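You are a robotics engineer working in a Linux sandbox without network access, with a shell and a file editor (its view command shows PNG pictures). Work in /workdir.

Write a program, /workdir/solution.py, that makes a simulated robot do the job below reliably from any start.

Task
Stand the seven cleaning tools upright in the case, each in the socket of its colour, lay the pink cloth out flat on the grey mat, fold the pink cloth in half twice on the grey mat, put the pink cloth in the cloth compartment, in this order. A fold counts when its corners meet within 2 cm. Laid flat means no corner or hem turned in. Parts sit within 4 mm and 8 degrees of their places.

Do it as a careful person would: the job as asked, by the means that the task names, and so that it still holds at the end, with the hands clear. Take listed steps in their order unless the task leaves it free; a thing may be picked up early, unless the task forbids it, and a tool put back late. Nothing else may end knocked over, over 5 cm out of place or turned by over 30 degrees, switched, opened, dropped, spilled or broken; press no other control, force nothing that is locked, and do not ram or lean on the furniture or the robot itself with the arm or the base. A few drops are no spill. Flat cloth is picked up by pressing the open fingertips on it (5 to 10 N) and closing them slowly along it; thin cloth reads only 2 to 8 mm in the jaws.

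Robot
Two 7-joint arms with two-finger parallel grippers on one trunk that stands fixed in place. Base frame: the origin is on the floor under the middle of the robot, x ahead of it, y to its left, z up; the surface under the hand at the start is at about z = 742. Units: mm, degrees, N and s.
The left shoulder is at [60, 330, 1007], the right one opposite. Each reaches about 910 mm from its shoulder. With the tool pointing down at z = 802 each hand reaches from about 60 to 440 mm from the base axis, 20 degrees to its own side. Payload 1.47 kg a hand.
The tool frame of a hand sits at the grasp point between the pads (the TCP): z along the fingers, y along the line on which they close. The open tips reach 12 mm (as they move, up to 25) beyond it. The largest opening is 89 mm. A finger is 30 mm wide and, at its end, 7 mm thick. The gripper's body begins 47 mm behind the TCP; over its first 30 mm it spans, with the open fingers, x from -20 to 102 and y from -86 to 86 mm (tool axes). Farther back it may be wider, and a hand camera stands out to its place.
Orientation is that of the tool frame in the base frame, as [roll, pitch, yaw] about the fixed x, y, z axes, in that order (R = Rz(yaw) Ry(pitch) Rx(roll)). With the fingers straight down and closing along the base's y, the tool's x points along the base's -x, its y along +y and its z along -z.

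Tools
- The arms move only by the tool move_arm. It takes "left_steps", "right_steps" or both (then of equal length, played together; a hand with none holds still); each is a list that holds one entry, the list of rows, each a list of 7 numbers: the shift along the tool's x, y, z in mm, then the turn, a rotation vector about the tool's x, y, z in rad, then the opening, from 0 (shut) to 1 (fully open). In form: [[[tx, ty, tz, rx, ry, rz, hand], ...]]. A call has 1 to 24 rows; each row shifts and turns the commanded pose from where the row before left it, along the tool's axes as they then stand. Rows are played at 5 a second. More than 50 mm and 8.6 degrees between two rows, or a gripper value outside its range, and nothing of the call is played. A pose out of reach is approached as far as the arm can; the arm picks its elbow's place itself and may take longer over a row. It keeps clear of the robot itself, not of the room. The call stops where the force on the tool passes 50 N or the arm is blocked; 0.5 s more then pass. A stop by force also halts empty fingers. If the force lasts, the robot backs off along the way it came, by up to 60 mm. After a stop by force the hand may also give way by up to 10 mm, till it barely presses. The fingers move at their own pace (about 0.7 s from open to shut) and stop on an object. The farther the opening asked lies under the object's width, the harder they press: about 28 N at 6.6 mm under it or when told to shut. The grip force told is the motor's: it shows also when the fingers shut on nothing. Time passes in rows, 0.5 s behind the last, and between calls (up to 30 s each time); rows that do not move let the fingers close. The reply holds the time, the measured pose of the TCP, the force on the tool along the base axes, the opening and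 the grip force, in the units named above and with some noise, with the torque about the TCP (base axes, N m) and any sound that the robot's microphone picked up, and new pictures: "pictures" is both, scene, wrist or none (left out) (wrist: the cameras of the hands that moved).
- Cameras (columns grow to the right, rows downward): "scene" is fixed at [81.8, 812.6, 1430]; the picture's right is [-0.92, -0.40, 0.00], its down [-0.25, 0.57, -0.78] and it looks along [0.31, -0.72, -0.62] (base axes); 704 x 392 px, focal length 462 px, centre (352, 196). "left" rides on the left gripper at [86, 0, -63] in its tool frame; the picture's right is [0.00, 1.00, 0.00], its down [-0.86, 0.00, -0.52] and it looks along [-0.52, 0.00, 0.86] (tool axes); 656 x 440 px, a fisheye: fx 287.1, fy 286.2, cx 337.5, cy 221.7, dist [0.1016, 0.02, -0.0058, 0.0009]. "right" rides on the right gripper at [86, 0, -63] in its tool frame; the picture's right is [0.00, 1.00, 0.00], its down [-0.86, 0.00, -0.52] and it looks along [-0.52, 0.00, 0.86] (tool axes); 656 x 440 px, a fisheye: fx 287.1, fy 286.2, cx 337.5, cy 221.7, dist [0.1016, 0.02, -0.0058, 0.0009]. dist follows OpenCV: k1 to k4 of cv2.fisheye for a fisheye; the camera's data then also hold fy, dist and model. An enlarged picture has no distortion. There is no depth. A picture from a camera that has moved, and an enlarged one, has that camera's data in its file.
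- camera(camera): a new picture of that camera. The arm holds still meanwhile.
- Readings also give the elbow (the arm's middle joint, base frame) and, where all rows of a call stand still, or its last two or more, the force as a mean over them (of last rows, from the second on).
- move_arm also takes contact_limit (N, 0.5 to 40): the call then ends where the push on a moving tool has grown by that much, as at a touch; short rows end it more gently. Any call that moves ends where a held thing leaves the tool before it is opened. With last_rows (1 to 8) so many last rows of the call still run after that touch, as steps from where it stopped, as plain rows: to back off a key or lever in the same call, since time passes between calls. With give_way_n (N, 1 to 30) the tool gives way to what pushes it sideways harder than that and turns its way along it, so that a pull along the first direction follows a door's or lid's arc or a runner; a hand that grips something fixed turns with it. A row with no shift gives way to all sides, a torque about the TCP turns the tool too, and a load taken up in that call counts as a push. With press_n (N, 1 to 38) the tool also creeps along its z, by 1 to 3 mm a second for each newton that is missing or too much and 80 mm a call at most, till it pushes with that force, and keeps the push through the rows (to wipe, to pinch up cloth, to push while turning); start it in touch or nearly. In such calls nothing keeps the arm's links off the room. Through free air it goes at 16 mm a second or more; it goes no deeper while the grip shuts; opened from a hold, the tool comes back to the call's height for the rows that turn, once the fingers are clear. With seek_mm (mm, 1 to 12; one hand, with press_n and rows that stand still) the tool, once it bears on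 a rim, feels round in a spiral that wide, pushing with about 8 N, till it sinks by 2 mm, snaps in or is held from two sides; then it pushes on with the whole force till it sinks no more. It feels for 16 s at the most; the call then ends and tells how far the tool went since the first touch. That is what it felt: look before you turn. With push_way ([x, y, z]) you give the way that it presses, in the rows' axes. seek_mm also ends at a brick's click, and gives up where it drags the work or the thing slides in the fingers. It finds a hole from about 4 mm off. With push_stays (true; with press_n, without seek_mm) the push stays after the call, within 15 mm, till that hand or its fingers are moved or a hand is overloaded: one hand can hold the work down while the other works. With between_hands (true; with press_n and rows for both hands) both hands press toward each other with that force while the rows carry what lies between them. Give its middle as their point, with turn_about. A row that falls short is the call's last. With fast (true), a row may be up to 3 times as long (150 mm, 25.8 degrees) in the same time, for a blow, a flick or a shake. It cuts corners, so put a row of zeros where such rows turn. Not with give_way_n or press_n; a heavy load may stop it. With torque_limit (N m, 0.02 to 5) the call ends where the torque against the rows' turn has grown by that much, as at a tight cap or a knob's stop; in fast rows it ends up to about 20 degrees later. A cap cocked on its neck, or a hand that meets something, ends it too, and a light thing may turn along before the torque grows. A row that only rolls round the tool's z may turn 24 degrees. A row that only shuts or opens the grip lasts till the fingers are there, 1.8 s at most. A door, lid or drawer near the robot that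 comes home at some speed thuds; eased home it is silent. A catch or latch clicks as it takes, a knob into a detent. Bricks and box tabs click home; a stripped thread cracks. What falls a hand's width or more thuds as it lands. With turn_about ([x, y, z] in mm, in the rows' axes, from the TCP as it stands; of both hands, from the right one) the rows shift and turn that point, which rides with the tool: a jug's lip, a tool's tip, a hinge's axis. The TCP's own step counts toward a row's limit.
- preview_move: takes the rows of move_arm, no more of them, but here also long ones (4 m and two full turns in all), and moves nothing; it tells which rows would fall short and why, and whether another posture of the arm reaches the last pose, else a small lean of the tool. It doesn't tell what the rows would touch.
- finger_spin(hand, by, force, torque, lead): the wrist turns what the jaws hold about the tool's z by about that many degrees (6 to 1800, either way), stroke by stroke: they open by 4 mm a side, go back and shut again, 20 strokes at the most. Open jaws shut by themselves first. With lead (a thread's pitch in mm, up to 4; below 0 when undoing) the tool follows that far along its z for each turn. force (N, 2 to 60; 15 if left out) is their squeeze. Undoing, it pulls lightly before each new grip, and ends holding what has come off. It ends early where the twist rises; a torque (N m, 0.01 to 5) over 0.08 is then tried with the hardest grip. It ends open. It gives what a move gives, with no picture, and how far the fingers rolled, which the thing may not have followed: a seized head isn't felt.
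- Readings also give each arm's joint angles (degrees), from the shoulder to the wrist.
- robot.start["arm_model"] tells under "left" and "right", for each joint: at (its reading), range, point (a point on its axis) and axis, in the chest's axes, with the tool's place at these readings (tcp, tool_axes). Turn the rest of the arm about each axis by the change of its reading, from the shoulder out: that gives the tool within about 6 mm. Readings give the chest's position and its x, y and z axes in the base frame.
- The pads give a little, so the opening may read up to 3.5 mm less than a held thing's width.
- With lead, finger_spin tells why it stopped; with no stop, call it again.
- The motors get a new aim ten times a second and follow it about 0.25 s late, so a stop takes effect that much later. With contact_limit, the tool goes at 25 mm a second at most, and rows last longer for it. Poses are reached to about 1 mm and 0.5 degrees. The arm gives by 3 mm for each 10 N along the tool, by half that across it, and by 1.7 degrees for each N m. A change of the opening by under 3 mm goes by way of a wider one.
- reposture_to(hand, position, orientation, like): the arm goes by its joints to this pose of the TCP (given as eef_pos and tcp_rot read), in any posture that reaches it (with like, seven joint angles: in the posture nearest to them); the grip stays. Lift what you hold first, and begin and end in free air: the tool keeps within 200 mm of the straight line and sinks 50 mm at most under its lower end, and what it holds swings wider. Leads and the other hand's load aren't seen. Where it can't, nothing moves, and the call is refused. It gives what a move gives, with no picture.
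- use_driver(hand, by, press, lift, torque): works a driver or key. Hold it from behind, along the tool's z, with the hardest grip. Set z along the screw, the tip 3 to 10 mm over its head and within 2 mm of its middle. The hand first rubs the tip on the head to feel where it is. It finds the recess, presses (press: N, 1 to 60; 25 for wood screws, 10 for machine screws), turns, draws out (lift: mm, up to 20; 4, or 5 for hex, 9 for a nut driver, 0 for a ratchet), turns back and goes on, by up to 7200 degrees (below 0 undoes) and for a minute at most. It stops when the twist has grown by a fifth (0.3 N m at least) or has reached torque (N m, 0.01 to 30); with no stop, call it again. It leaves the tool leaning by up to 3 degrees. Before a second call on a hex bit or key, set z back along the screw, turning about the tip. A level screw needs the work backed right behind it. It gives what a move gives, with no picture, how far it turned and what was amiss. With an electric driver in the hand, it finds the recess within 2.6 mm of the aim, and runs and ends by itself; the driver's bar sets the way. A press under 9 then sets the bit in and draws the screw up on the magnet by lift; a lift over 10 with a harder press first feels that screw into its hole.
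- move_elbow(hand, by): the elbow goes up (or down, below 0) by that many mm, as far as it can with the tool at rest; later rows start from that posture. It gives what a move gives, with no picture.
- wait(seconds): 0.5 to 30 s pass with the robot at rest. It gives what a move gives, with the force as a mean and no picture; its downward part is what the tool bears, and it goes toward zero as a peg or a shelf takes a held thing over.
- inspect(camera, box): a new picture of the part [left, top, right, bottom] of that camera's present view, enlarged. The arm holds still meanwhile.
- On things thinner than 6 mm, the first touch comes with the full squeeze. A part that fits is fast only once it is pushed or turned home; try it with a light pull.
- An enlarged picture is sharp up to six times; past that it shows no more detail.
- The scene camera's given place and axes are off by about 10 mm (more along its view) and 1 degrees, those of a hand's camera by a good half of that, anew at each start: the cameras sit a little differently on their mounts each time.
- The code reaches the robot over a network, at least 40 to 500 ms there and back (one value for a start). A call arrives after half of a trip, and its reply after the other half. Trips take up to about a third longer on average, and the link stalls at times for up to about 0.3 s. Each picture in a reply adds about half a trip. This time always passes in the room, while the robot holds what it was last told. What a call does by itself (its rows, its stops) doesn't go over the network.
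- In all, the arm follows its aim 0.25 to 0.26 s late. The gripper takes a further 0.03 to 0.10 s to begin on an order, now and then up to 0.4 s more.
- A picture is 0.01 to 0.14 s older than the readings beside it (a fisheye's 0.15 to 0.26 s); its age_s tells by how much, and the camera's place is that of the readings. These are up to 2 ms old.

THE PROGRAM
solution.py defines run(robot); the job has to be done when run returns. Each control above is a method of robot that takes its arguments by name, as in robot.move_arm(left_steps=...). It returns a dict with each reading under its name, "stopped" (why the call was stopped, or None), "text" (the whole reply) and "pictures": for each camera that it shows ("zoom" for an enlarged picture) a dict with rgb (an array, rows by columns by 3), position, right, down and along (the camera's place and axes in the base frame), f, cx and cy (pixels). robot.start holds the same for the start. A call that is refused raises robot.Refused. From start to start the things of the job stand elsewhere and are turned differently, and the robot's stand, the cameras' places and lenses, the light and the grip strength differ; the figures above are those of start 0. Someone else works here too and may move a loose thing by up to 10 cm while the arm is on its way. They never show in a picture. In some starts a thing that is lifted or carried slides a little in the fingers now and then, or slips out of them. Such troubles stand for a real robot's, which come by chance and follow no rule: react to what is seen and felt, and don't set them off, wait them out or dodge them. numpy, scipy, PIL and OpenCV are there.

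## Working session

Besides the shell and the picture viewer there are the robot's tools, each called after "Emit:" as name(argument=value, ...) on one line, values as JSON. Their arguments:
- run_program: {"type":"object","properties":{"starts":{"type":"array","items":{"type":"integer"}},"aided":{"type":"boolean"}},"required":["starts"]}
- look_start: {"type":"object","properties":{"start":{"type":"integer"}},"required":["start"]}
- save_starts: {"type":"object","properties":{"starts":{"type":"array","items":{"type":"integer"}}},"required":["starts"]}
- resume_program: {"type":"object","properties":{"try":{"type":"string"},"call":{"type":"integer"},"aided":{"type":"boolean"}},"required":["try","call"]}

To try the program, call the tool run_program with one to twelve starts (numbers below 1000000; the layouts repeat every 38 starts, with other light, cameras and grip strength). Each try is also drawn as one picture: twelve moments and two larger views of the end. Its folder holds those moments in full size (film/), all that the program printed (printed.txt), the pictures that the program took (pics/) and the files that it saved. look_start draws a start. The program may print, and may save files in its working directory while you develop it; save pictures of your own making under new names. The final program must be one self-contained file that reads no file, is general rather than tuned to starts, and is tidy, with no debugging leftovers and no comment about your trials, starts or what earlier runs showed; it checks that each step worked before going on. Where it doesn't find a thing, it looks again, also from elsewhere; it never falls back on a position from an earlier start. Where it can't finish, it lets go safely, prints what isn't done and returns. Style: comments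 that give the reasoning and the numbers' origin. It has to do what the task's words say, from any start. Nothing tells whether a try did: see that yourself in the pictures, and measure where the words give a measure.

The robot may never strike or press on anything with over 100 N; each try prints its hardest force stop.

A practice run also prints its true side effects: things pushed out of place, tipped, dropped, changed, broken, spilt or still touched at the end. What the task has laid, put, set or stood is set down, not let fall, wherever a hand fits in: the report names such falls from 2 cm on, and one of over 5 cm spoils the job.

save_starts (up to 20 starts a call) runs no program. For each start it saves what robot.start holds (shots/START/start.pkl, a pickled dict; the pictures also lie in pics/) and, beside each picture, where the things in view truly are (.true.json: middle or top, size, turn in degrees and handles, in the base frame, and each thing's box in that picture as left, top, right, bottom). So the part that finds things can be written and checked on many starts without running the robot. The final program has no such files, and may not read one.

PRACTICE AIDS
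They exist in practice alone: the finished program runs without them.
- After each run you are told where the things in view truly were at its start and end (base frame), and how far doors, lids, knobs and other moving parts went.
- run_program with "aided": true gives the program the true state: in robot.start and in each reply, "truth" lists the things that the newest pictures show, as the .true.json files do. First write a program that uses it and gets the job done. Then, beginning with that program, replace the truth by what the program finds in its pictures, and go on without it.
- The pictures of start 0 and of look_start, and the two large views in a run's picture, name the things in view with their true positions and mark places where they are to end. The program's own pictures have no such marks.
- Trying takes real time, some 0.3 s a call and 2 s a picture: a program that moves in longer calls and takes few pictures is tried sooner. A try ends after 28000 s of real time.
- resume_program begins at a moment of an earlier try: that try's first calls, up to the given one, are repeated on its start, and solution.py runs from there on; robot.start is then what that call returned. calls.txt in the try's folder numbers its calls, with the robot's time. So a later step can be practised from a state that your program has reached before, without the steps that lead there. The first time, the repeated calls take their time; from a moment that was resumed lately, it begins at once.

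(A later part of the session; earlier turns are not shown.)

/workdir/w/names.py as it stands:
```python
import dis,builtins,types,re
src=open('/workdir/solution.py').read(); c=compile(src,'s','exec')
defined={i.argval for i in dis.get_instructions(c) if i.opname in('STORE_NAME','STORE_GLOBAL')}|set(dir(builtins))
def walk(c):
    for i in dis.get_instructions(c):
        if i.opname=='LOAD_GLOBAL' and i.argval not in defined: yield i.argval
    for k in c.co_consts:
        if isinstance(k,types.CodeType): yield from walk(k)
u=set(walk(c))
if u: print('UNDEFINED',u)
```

View /workdir/w/a.png

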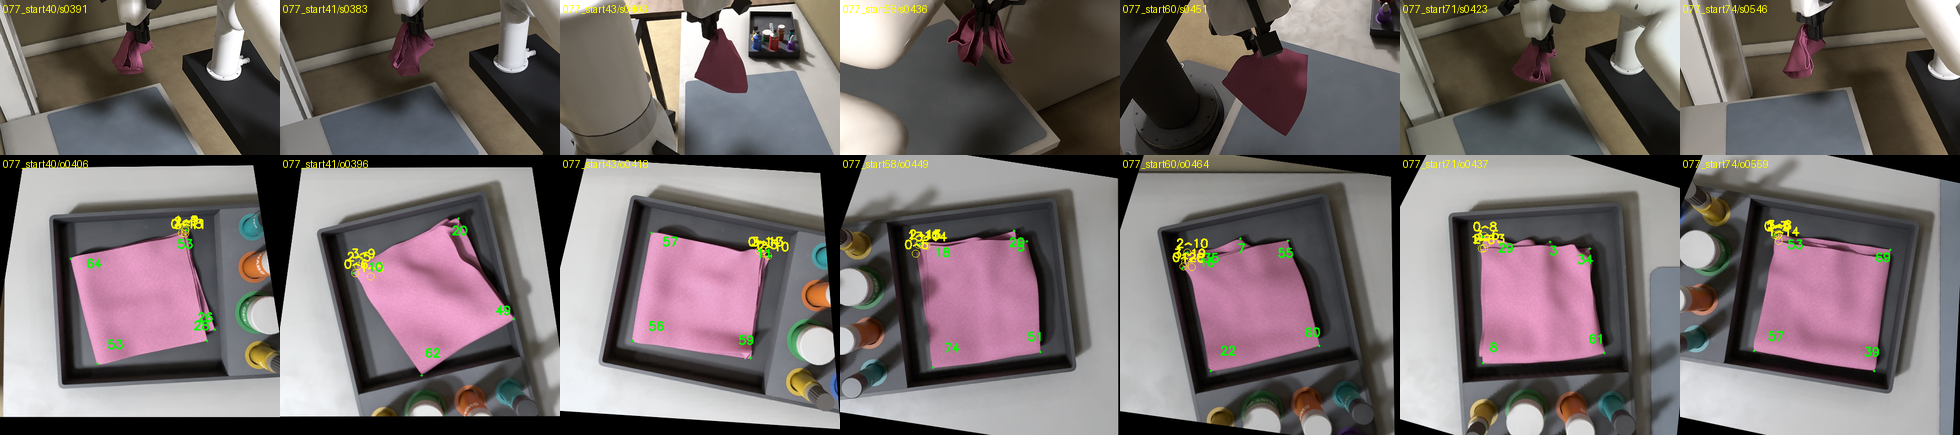

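```bash
cd /workdir; wc -l src/*; cat w/build.sh
```

```text
   252 src/10_base.py
   208 src/20_rig.py
   142 src/30_find.py
   133 src/32_toolsee.py
   236 src/35_site.py
   238 src/40_tools.py
   186 src/50_clothsee.py
   247 src/55_handling.py
   330 src/60_cloth.py
   157 src/65_fold.py
    36 src/70_run.py
  2165 total
#!/bin/bash
# build.sh            -> final solution.py ; build.sh dev [files] -> with logging hooks
cd /workdir; cat src/*.py > w/sol.py
if [ -z "$1" ]; then cp w/sol.py solution.py; else shift; cat w/sol.py w/dev.py "$@" > solution.py; fi
python3 w/names.py
(cd /tmp; python3 -c "import runpy; runpy.run_path(\"/workdir/solution.py\")")
```

```bash
cd /workdir; cat src/10_base.py src/20_rig.py
```

```text
"""Packs the cleaning kit: seven tools into their sockets, then the cloth, spread and folded.

Everything is found with the two hand cameras, which are first calibrated on the case's
coloured rings. Every step is a loop of look, act, look again, so a thing that was moved or
that slipped is simply found anew. Lengths are in mm and angles in degrees, in the base frame.
"""
import itertools
from contextlib import suppress
from dataclasses import dataclass, replace
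from functools import cached_property, lru_cache

import cv2
import numpy as np
from scipy.ndimage import gaussian_filter1d, map_coordinates, maximum_filter1d
from scipy.optimize import least_squares
from scipy.spatial import cKDTree
from scipy.spatial.transform import Rotation

# ------------------------------------------------------------------------------------------
# The workplace and the things (sizes as measured; their places are always looked for)
# ------------------------------------------------------------------------------------------
TABLE_Z = 740.0
MAT_Z = 742.0
MAT_SIZE = np.array([380.0, 360.0])
TABLE_FROM_MAT = np.array([[-210.0, -192.0], [320.0, 650.0]])     # its corners; a wall is behind
CASE_SIZE = np.array([298.0, 188.0])
CASE_TOP = 770.0
CASE_FLOOR = 746.0
COMPARTMENT_AT = np.array([55.0, 0.0])     # in the case's axes, x along its length
COMPARTMENT_SIZE = 180.0
RING_WIDTH = 4.0
SOCKET_PLAY = 1.0                   # a socket's radius exceeds its tool's by this much
CLOTH_SIZE = 275.0                  # as it lies; it stretches to 280
HALF = CLOTH_SIZE / 2
CLOTH_HUE = 335.0
UP = np.array([0.0, 0.0, 1.0])


@dataclass(frozen=True)
class Kind:
    """A cleaning tool: a coloured cylinder with a neutral top, and the socket it belongs in."""
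    name: str
    hue: float          # of body and ring, in white light
    socket: tuple       # in the case's axes
    radius: float
    rims: tuple         # (radius, height) of each edge round it, from the top of the body up

    @property
    def body(self):
        return self.rims[0][1]

    @property
    def height(self):
        return self.rims[-1][1]

    @property
    def shoulder(self):
        """The height up to which it has its full width."""
        return max(height for radius, height in self.rims if radius >= self.radius)


KINDS = (       # in packing order: those held lowest go first, while there is most room
    Kind("green gel pot", 129, (-69, 23), 18, ((18.3, 44), (18.3, 54.5), (16.8, 56))),
    Kind("purple dropper bottle", 268, (-122, -62), 13, ((13, 52), (7, 58.5), (7, 68), (2.5, 79))),
    Kind("yellow keyboard brush", 42, (-69, 69), 10, ((10, 58), (8.2, 66), (8, 86))),
    Kind("blue screen spray", 222, (-122, 62), 16, ((16, 74), (8, 82), (6, 86), (6, 96), (5, 97))),
    Kind("teal lens pen", 181, (-69, -69), 9.5, ((9.8, 64), (9.8, 74.5), (8.3, 76))),
    Kind("orange swab tube", 19, (-69, -26), 12, ((12.3, 72), (12.3, 82.5), (10.8, 84))),
    Kind("red air duster", 2, (-122, 0), 17, ((17, 82), (8, 90), (6, 94), (6, 104), (5, 105))),
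)


class Setback(Exception):
    """A step did not go as planned; its caller makes things safe, looks and tries again."""


class FellShort(Setback):
    """An arm could not get to its pose, or was held off by the other one."""


class NoRoom(Setback):
    """No way to do a step has both room and reach; nothing has moved yet."""


class Astray(Setback):
    """The cloth has to be brought back to the middle of the mat."""


class Slipped(Setback):
    """What a hand held has left it."""


# ------------------------------------------------------------------------------------------
# Geometry
# ------------------------------------------------------------------------------------------
def toward(angle):
    """The level unit vector (or vectors) with that bearing."""
    angle = np.radians(angle)
    return np.stack([np.cos(angle), np.sin(angle)], axis=-1)


def bearing(vector):
    return float(np.degrees(np.arctan2(vector[1], vector[0])))


def wrap(angle, middle=0.0, period=360.0):
    """The equivalent angle nearest to middle."""
    return (angle - middle + period / 2) % period - period / 2 + middle


def length(vectors):
    return np.linalg.norm(vectors, axis=-1)


def unit(vectors):
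    return vectors / np.maximum(np.linalg.norm(vectors, axis=-1, keepdims=True), 1e-9)


def at_height(points, z):
    points = np.asarray(points, float)[..., :2]
    return np.concatenate([points, np.full(points.shape[:-1] + (1,), float(z))], axis=-1)


def swing(lean):
    """The rotation that swings what hangs down out along a level vector, by its length in degrees."""
    return Rotation.from_rotvec([lean[1], -lean[0], 0], degrees=True)


def outside(*excess):
    """The distance from a box or cylinder, given by how much a point exceeds each extent."""
    excess = np.array(excess)
    return np.linalg.norm(np.maximum(excess, 0), axis=0) + np.minimum(excess.max(axis=0), 0)


@dataclass(frozen=True)
class Frame:
    """Where something lies on the table and how it is turned."""
    middle: np.ndarray
    turn: float

    def to_base(self, local):
        return self.middle + np.asarray(local) @ toward([self.turn, self.turn + 90])

    def to_local(self, points):
        return (np.asarray(points)[..., :2] - self.middle) @ toward([self.turn, self.turn + 90]).T

    def corners(self, size):
        return self.to_base(np.array([[-1, -1], [1, -1], [1, 1], [-1, 1]]) * size / 2)


@dataclass(frozen=True)
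class Pose:
    """A hand's pose. From straight down, with its camera on the side that yaw points to, the
    fingers swing out by lean. Unlike roll, pitch and yaw these numbers blend smoothly, and yaw
    tells which way the wrist turns."""
    tcp: np.ndarray
    yaw: float
    lean: np.ndarray = (0.0, 0.0)

    @cached_property
    def axes(self):
        return (swing(self.lean) * Rotation.from_euler("xz", [180, self.yaw], degrees=True)).as_matrix()

    @classmethod
    def with_axes(cls, tcp, axes, rough_yaw):
        lean = np.degrees(np.arccos(np.clip(-axes[2, 2], -1, 1))) * toward(bearing(axes[:, 2]))
        return cls(tcp, wrap(bearing(swing(-lean).apply(axes[:, 0])), rough_yaw), lean)

    @classmethod
    def putting(cls, local, point, yaw, lean=(0.0, 0.0)):
        """The pose that puts a point given in the tool's axes on a point in the room."""
        return cls(point - cls(point, yaw, lean).axes @ local, yaw, lean)

    def __add__(self, shift):
        return Pose(self.tcp + shift, self.yaw, self.lean)

    def moved_with(self, start, end):
        """The same pose on a thing that has moved from one frame on the table to another."""
        turn = Frame(np.zeros(2), end.turn - start.turn)
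        return Pose(at_height(end.to_base(start.to_local(self.tcp)), self.tcp[2]),
                    self.yaw + turn.turn, turn.to_base(self.lean))

    def to_base(self, local):
        return self.tcp + np.asarray(local) @ self.axes.T

    def to_local(self, points):
        return (points - self.tcp) @ self.axes


# ------------------------------------------------------------------------------------------
# Pictures
# ------------------------------------------------------------------------------------------
class View:
    """A picture with its camera, corrected by mount (a shift and a turn in the camera's axes)
    and by white (the colour in which it shows a neutral surface)."""

    def __init__(self, picture, mount, white=1.0):
        self.picture, self.white = picture, white
        given = np.array([picture["right"], picture["down"], picture["along"]])
        self.position = picture["position"] + mount[:3] @ given
        self.axes = Rotation.from_rotvec(mount[3:] @ given, degrees=True).apply(given)
        self.focal = np.array([picture["f"], picture.get("fy", picture["f"])])
        self.centre = np.array([picture["cx"], picture["cy"]]) - 0.75       # as array indices
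        self.size = np.array(picture["rgb"].shape[1::-1])

    @cached_property
    def rgb(self):
        return (np.asarray(self.picture["rgb"]) / self.white).astype(np.float32)

    def _image_radius(self, angle):
        if self.picture.get("model") != "fisheye":
            return np.tan(np.minimum(angle, 1.5))
        return angle * np.polyval([*self.picture["dist"][::-1], 1.0], angle ** 2)

    def project(self, points):
        seen = (np.asarray(points) - self.position) @ self.axes.T
        angle = np.arctan2(length(seen[..., :2]), seen[..., 2])
        return self.centre + self.focal * unit(seen[..., :2]) * self._image_radius(angle)[..., None]

    def on_level(self, pixels, z):
        """Where the rays of these pixels meet the level z."""
        offset = (pixels - self.centre) / self.focal
        angles = np.linspace(0, 1.5, 1500)
        angle = np.interp(length(offset), self._image_radius(angles), angles)[..., None]
        rays = np.concatenate([unit(offset) * np.sin(angle), np.cos(angle)], axis=-1) @ self.axes
        return self.position + rays * (z - self.position[2]) / rays[..., 2:]

    def shows(self, points):
        pixels = self.project(points)
        return np.all((pixels >= 0) & (pixels <= self.size - 1), axis=-1)

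    def sample(self, image, points):
        """A one-channel image's values where these points appear (0 outside the picture)."""
        pixels = self.project(points)
        return map_coordinates(image, [pixels[..., 1], pixels[..., 0]], order=1)

    def resample(self, image, grid):
        """The image as it falls on a grid of points, such as that of level_grid."""
        pixels = self.project(grid).astype(np.float32)
        return cv2.remap(image, pixels[..., 0], pixels[..., 1], cv2.INTER_LINEAR)


def level_grid(middle, half, z, pitch):
    """A square of points round middle; x grows with the column and y with the row."""
    steps = np.arange(-half, half + pitch / 2, pitch)
    return at_height(np.stack(np.meshgrid(steps, steps), axis=-1) + middle[:2], z)


def peak(image):
    return np.unravel_index(np.argmax(image), image.shape)


# ------------------------------------------------------------------------------------------
# The robot
# ------------------------------------------------------------------------------------------
OPEN = 89.0
STRIDE = 48.0       # mm and degrees per row, just under the limits of move_arm
SWING = 8.3
ROWS_PER_CALL = 24
TIP = np.array([0.0, 0.0, 25.0])    # between the fingertips of a hand opened by up to 40 mm
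# From the arm model: the last bend lies 247 mm behind the TCP and 76 mm off the tool's axis,
# and gets at most 649 mm from the shoulder. Near that end the arm is slow, so less is used.
WRIST_BACK, WRIST_ASIDE, ARM_LENGTH = 247.0, 76.0, 636.0
UPPER_ARM, FOREARM, ARM_FOLDED = 297.0, 352.0, 200.0
NEAREST = 250.0         # the hand meets its own arm when it comes much nearer to the shoulder
WRIST_TURN = 160.0      # the last joint turns 175 degrees either way; the elbow's swing uses some
EASY_POSTURE = [-20, -27, 0, 130, 0, 75, 0]     # elbow up, wrist mid-range


class Hand:
    """One arm with its gripper and camera."""

    def __init__(self, rig, name, side):
        self.rig, self.name, self.side = rig, name, side
        self.shoulder = np.array([60.0, 330.0 * side, 1007.0])
        self.asked_gap = OPEN
        self.mount, self.white = np.zeros(6), np.ones(3)
        view = View(rig.robot.start["pictures"][name], self.mount)
        self.camera_at = self.pose.to_local(view.position)
        self.camera_axes = view.axes @ self.pose.axes

    def reading(self, name):
        return self.rig.reply[f"{self.name}_{name}"]

    @property
    def gap(self):
        return self.reading("finger_gap")

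    @property
    def pose(self):
        tcp = np.array(self.reading("eef_pos"), float)
        axes = Rotation.from_euler("xyz", self.reading("tcp_rot"), degrees=True).as_matrix()
        # The last joint tells how far the wrist is wound up from the arm's own direction.
        wound = self.heading(tcp) + self.side * self.reading("joint angles")[6]
        return Pose.with_axes(tcp, axes, wound)

    @property
    def tip(self):
        return self.pose.to_base(TIP)

    @property
    def rest_pose(self):
        """High, near and on its own side: out of the other hand's way and view."""
        return Pose(np.array([360.0, 500.0 * self.side, 1030.0]), 25.0 * self.side)

    def heading(self, point):
        return bearing(point[:2] - self.shoulder[:2])

    def reaches(self, pose, spare=0.0):
        back = pose.to_local(self.shoulder) + WRIST_BACK * UP
        span = np.hypot(back[2], length(back[:2]) - WRIST_ASIDE)
        wound = abs(wrap(pose.yaw - self.heading(pose.tcp)))
        # With the hand in line with the forearm the wrist would have to flip, so keep it bent.
        # The raised elbow makes the forearm up to 62 degrees steeper than the arm as a whole.
        bend = (np.degrees(np.arctan2(length(back[:2]) - WRIST_ASIDE, -back[2]))
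                - np.interp(span, [200, 400, 600, 650], [62, 55, 28, 10]))
        clear = length((pose.to_base(-120 * UP) - self.shoulder)[:2]) >= NEAREST
        return ARM_FOLDED <= span <= ARM_LENGTH - spare and wound <= WRIST_TURN and bend >= 12 and clear

    def to(self, pose=None, gap=None, stride=STRIDE, rows=1):
        """One leg of a move. Those of the two hands are played together when joined by |."""
        return {self: (pose, gap, stride, rows)}

    def tip_pose(self, point, yaw, lean=(0.0, 0.0)):
        """The fingertips at point, with a lean as near to this one as the arm allows."""
        for extra in sorted(range(-45, 91, 3), key=abs):
            pose = Pose.putting(TIP, point, yaw, lean + extra * toward(self.heading(point)))
            if self.reaches(pose):
                return pose
        raise Setback(f"the {self.name} hand can't reach {np.round(point)}")

    def raised(self, pose, by):
        """That pose higher up, leaning out further if the arm needs it."""
        return self.tip_pose(pose.to_base(TIP) + by * UP, pose.yaw, pose.lean)

    def view_pose(self, target, distance, slant=0.0, twist=0.0, above=14.0, aside=0.0):
        """A pose whose camera sees target from that distance, from slant degrees off the
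        vertical on the shoulder's side (or as near to that as the arm gets) and aside to the right.
        The target shows above the picture's middle, since the fingers fill the lower part."""
        heading = self.heading(target)
        sight = np.array([0, -np.sin(np.radians(above)), np.cos(np.radians(above))]) @ self.camera_axes
        upright = Pose(target, heading + twist).axes @ sight
        own_lean = np.degrees(np.arccos(-upright[2])) * unit(upright[:2])
        for further, angle in itertools.product((0, 50, 100, 150, 200),
                                                sorted(range(-36, 57, 4), key=lambda a: abs(a - slant))):
            pose = Pose.putting(self.camera_at + (distance + further) * sight, target, heading + twist,
                                angle * toward(heading) + aside * toward(heading + 90) - own_lean)
            if self.reaches(pose, spare=10):
                return pose
        raise Setback(f"the {self.name} hand can't get a view of {np.round(target)}")

    def look(self):
        return View(self.rig.robot.camera(camera=self.name)["pictures"][self.name], self.mount, self.white)

    def look_closely(self, points):
        """An enlarged picture that takes in these points, as far as they are in view."""
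        pose = self.pose
        right, down, along = self.camera_axes @ pose.axes.T
        whole = View(dict(self.rig.robot.start["pictures"][self.name], right=right, down=down,
                          along=along, position=pose.to_base(self.camera_at)), self.mount)
        pixels = whole.project(points).reshape(-1, 2)
        low = np.clip(pixels.min(axis=0) - 4, 0, whole.size - 40)
        high = np.clip(pixels.max(axis=0) + 4, low + 39, whole.size - 1)
        reply = self.rig.robot.inspect(camera=self.name, box=[int(v) for v in (*low, *high)])
        return View(reply["pictures"]["zoom"], self.mount, self.white)


class Rig:
    """Turns poses into the robot's rows and keeps its latest readings."""

    def __init__(self, robot):
        self.robot = robot
        self.reply = robot.start
        self.left, self.right = self.hands = Hand(self, "left", 1), Hand(self, "right", -1)

    def other(self, hand):
        return self.right if hand is self.left else self.left

    def _rows(self, legs):
        """Rows for each hand that takes part, and the pose that each row ends in."""
        hands = [hand for hand in self.hands if any(hand in leg for leg in legs)]
        states = {hand: [np.r_[hand.pose.tcp, hand.pose.yaw, hand.pose.lean, hand.asked_gap]]
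                  for hand in hands}
        for leg in legs:
            ends = {hand: states[hand][-1].copy() for hand in hands}
            count = 1
            for hand, (pose, gap, stride, rows) in leg.items():
                if pose is not None:
                    ends[hand][:6] = *pose.tcp, wrap(pose.yaw, hand.heading(pose.tcp)), *pose.lean
                if gap is not None:
                    ends[hand][6] = gap
                change = ends[hand] - states[hand][-1]
                count = max(count, rows, length(change[:3]) / stride,
                            (abs(change[3]) + length(change[4:6])) / SWING)
            for hand in hands:
                states[hand] += list(np.linspace(states[hand][-1], ends[hand], int(np.ceil(count)) + 1)[1:])
        rows, poses = {}, {}
        for hand in hands:
            path = [Pose(state[:3], state[3], state[4:6]) for state in states[hand]]
            rows[hand] = [np.r_[a.to_local(b.tcp), Rotation.from_matrix(a.axes.T @ b.axes).as_rotvec(),
                                np.clip(state[6] / OPEN, 0, 1)].round(6).tolist()
                          for a, b, state in zip(path, path[1:], states[hand][1:])]
            poses[hand] = path[1:]
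        return rows, poses

    def _raise_elbows(self, legs):
        """Move by move an elbow sags outward. Reaching out from there would wind the shoulder
        up to its stop, so the elbow is raised before a long move."""
        for hand in self.hands:
            goals = [leg[hand][0] for leg in legs if hand in leg and leg[hand][0]]
            lift, roll = np.radians(hand.reading("joint angles")[1:3])
            sag = np.degrees(np.arcsin(abs(np.sin(lift) * np.sin(roll))))
            wound_up = lift < 0 and np.cos(roll) < 0
            if sag > 20 and not wound_up and any(length(goal.tcp - hand.pose.tcp) > 100 for goal in goals):
                self.reply = self.robot.move_elbow(hand=hand.name, by=200)

    def move(self, *legs, **options):
        """Plays the legs. Returns whether a touch (contact_limit) ended them early; any other
        early end is a Setback."""
        if not options:
            self._raise_elbows(legs)
        rows, poses = self._rows(legs)
        count = len(next(iter(rows.values())))
        # Rows go on from the commanded pose, which a loaded arm misses by up to 1 mm per N.
        leeway = {hand: 15 + length(np.array(hand.reading("force"))) for hand in rows}
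        for first in range(0, count, ROWS_PER_CALL):
            last = min(first + ROWS_PER_CALL, count)
            steps = {f"{hand.name}_steps": [rows[hand][first:last]] for hand in rows}
            self.reply = self.robot.move_arm(**steps, **options)
            stopped = self.reply["stopped"]
            if stopped and ("as much as was asked" in stopped or "seek_mm" in options):
                return True
            if stopped:
                raise (Slipped if "left the tool" in stopped else Setback)(stopped)
            for hand in rows:
                # A row out of reach ends a call without a stop. Pressing moves the hand too.
                if "press_n" not in options and length(hand.pose.tcp - poses[hand][last - 1].tcp) > leeway[hand]:
                    raise FellShort(f"the {hand.name} arm fell short")
                hand.asked_gap = rows[hand][last - 1][6] * OPEN
        return False

    def settle(self):
        """The arm lags by 0.25 s and a picture is as old again, so wait before measuring."""
        self.reply = self.robot.wait(seconds=0.5)

    def rest(self, hand):
        """Takes an empty hand up and aside, and undoes any twist that its arm has gathered."""
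        pose = hand.rest_pose
        if hand.pose.tcp[2] < 940:
            with suppress(FellShort):       # the other arm may be overhead
                self.move(hand.to(hand.raised(hand.pose, 950 - hand.pose.tcp[2])))
        twist = np.abs(np.subtract(hand.reading("joint angles"), EASY_POSTURE))[[0, 2, 4, 6]]
        if np.any(twist > [120, 90, 70, 130]):
            angles = Rotation.from_matrix(pose.axes).as_euler("xyz", degrees=True)
            self.reply = self.robot.reposture_to(hand=hand.name, position=pose.tcp.tolist(),
                                                 orientation=angles.tolist(), like=EASY_POSTURE)
        if length(hand.pose.tcp - pose.tcp) > 20 or hand.asked_gap < OPEN - 1:
            self.move(hand.to(pose, OPEN))
```

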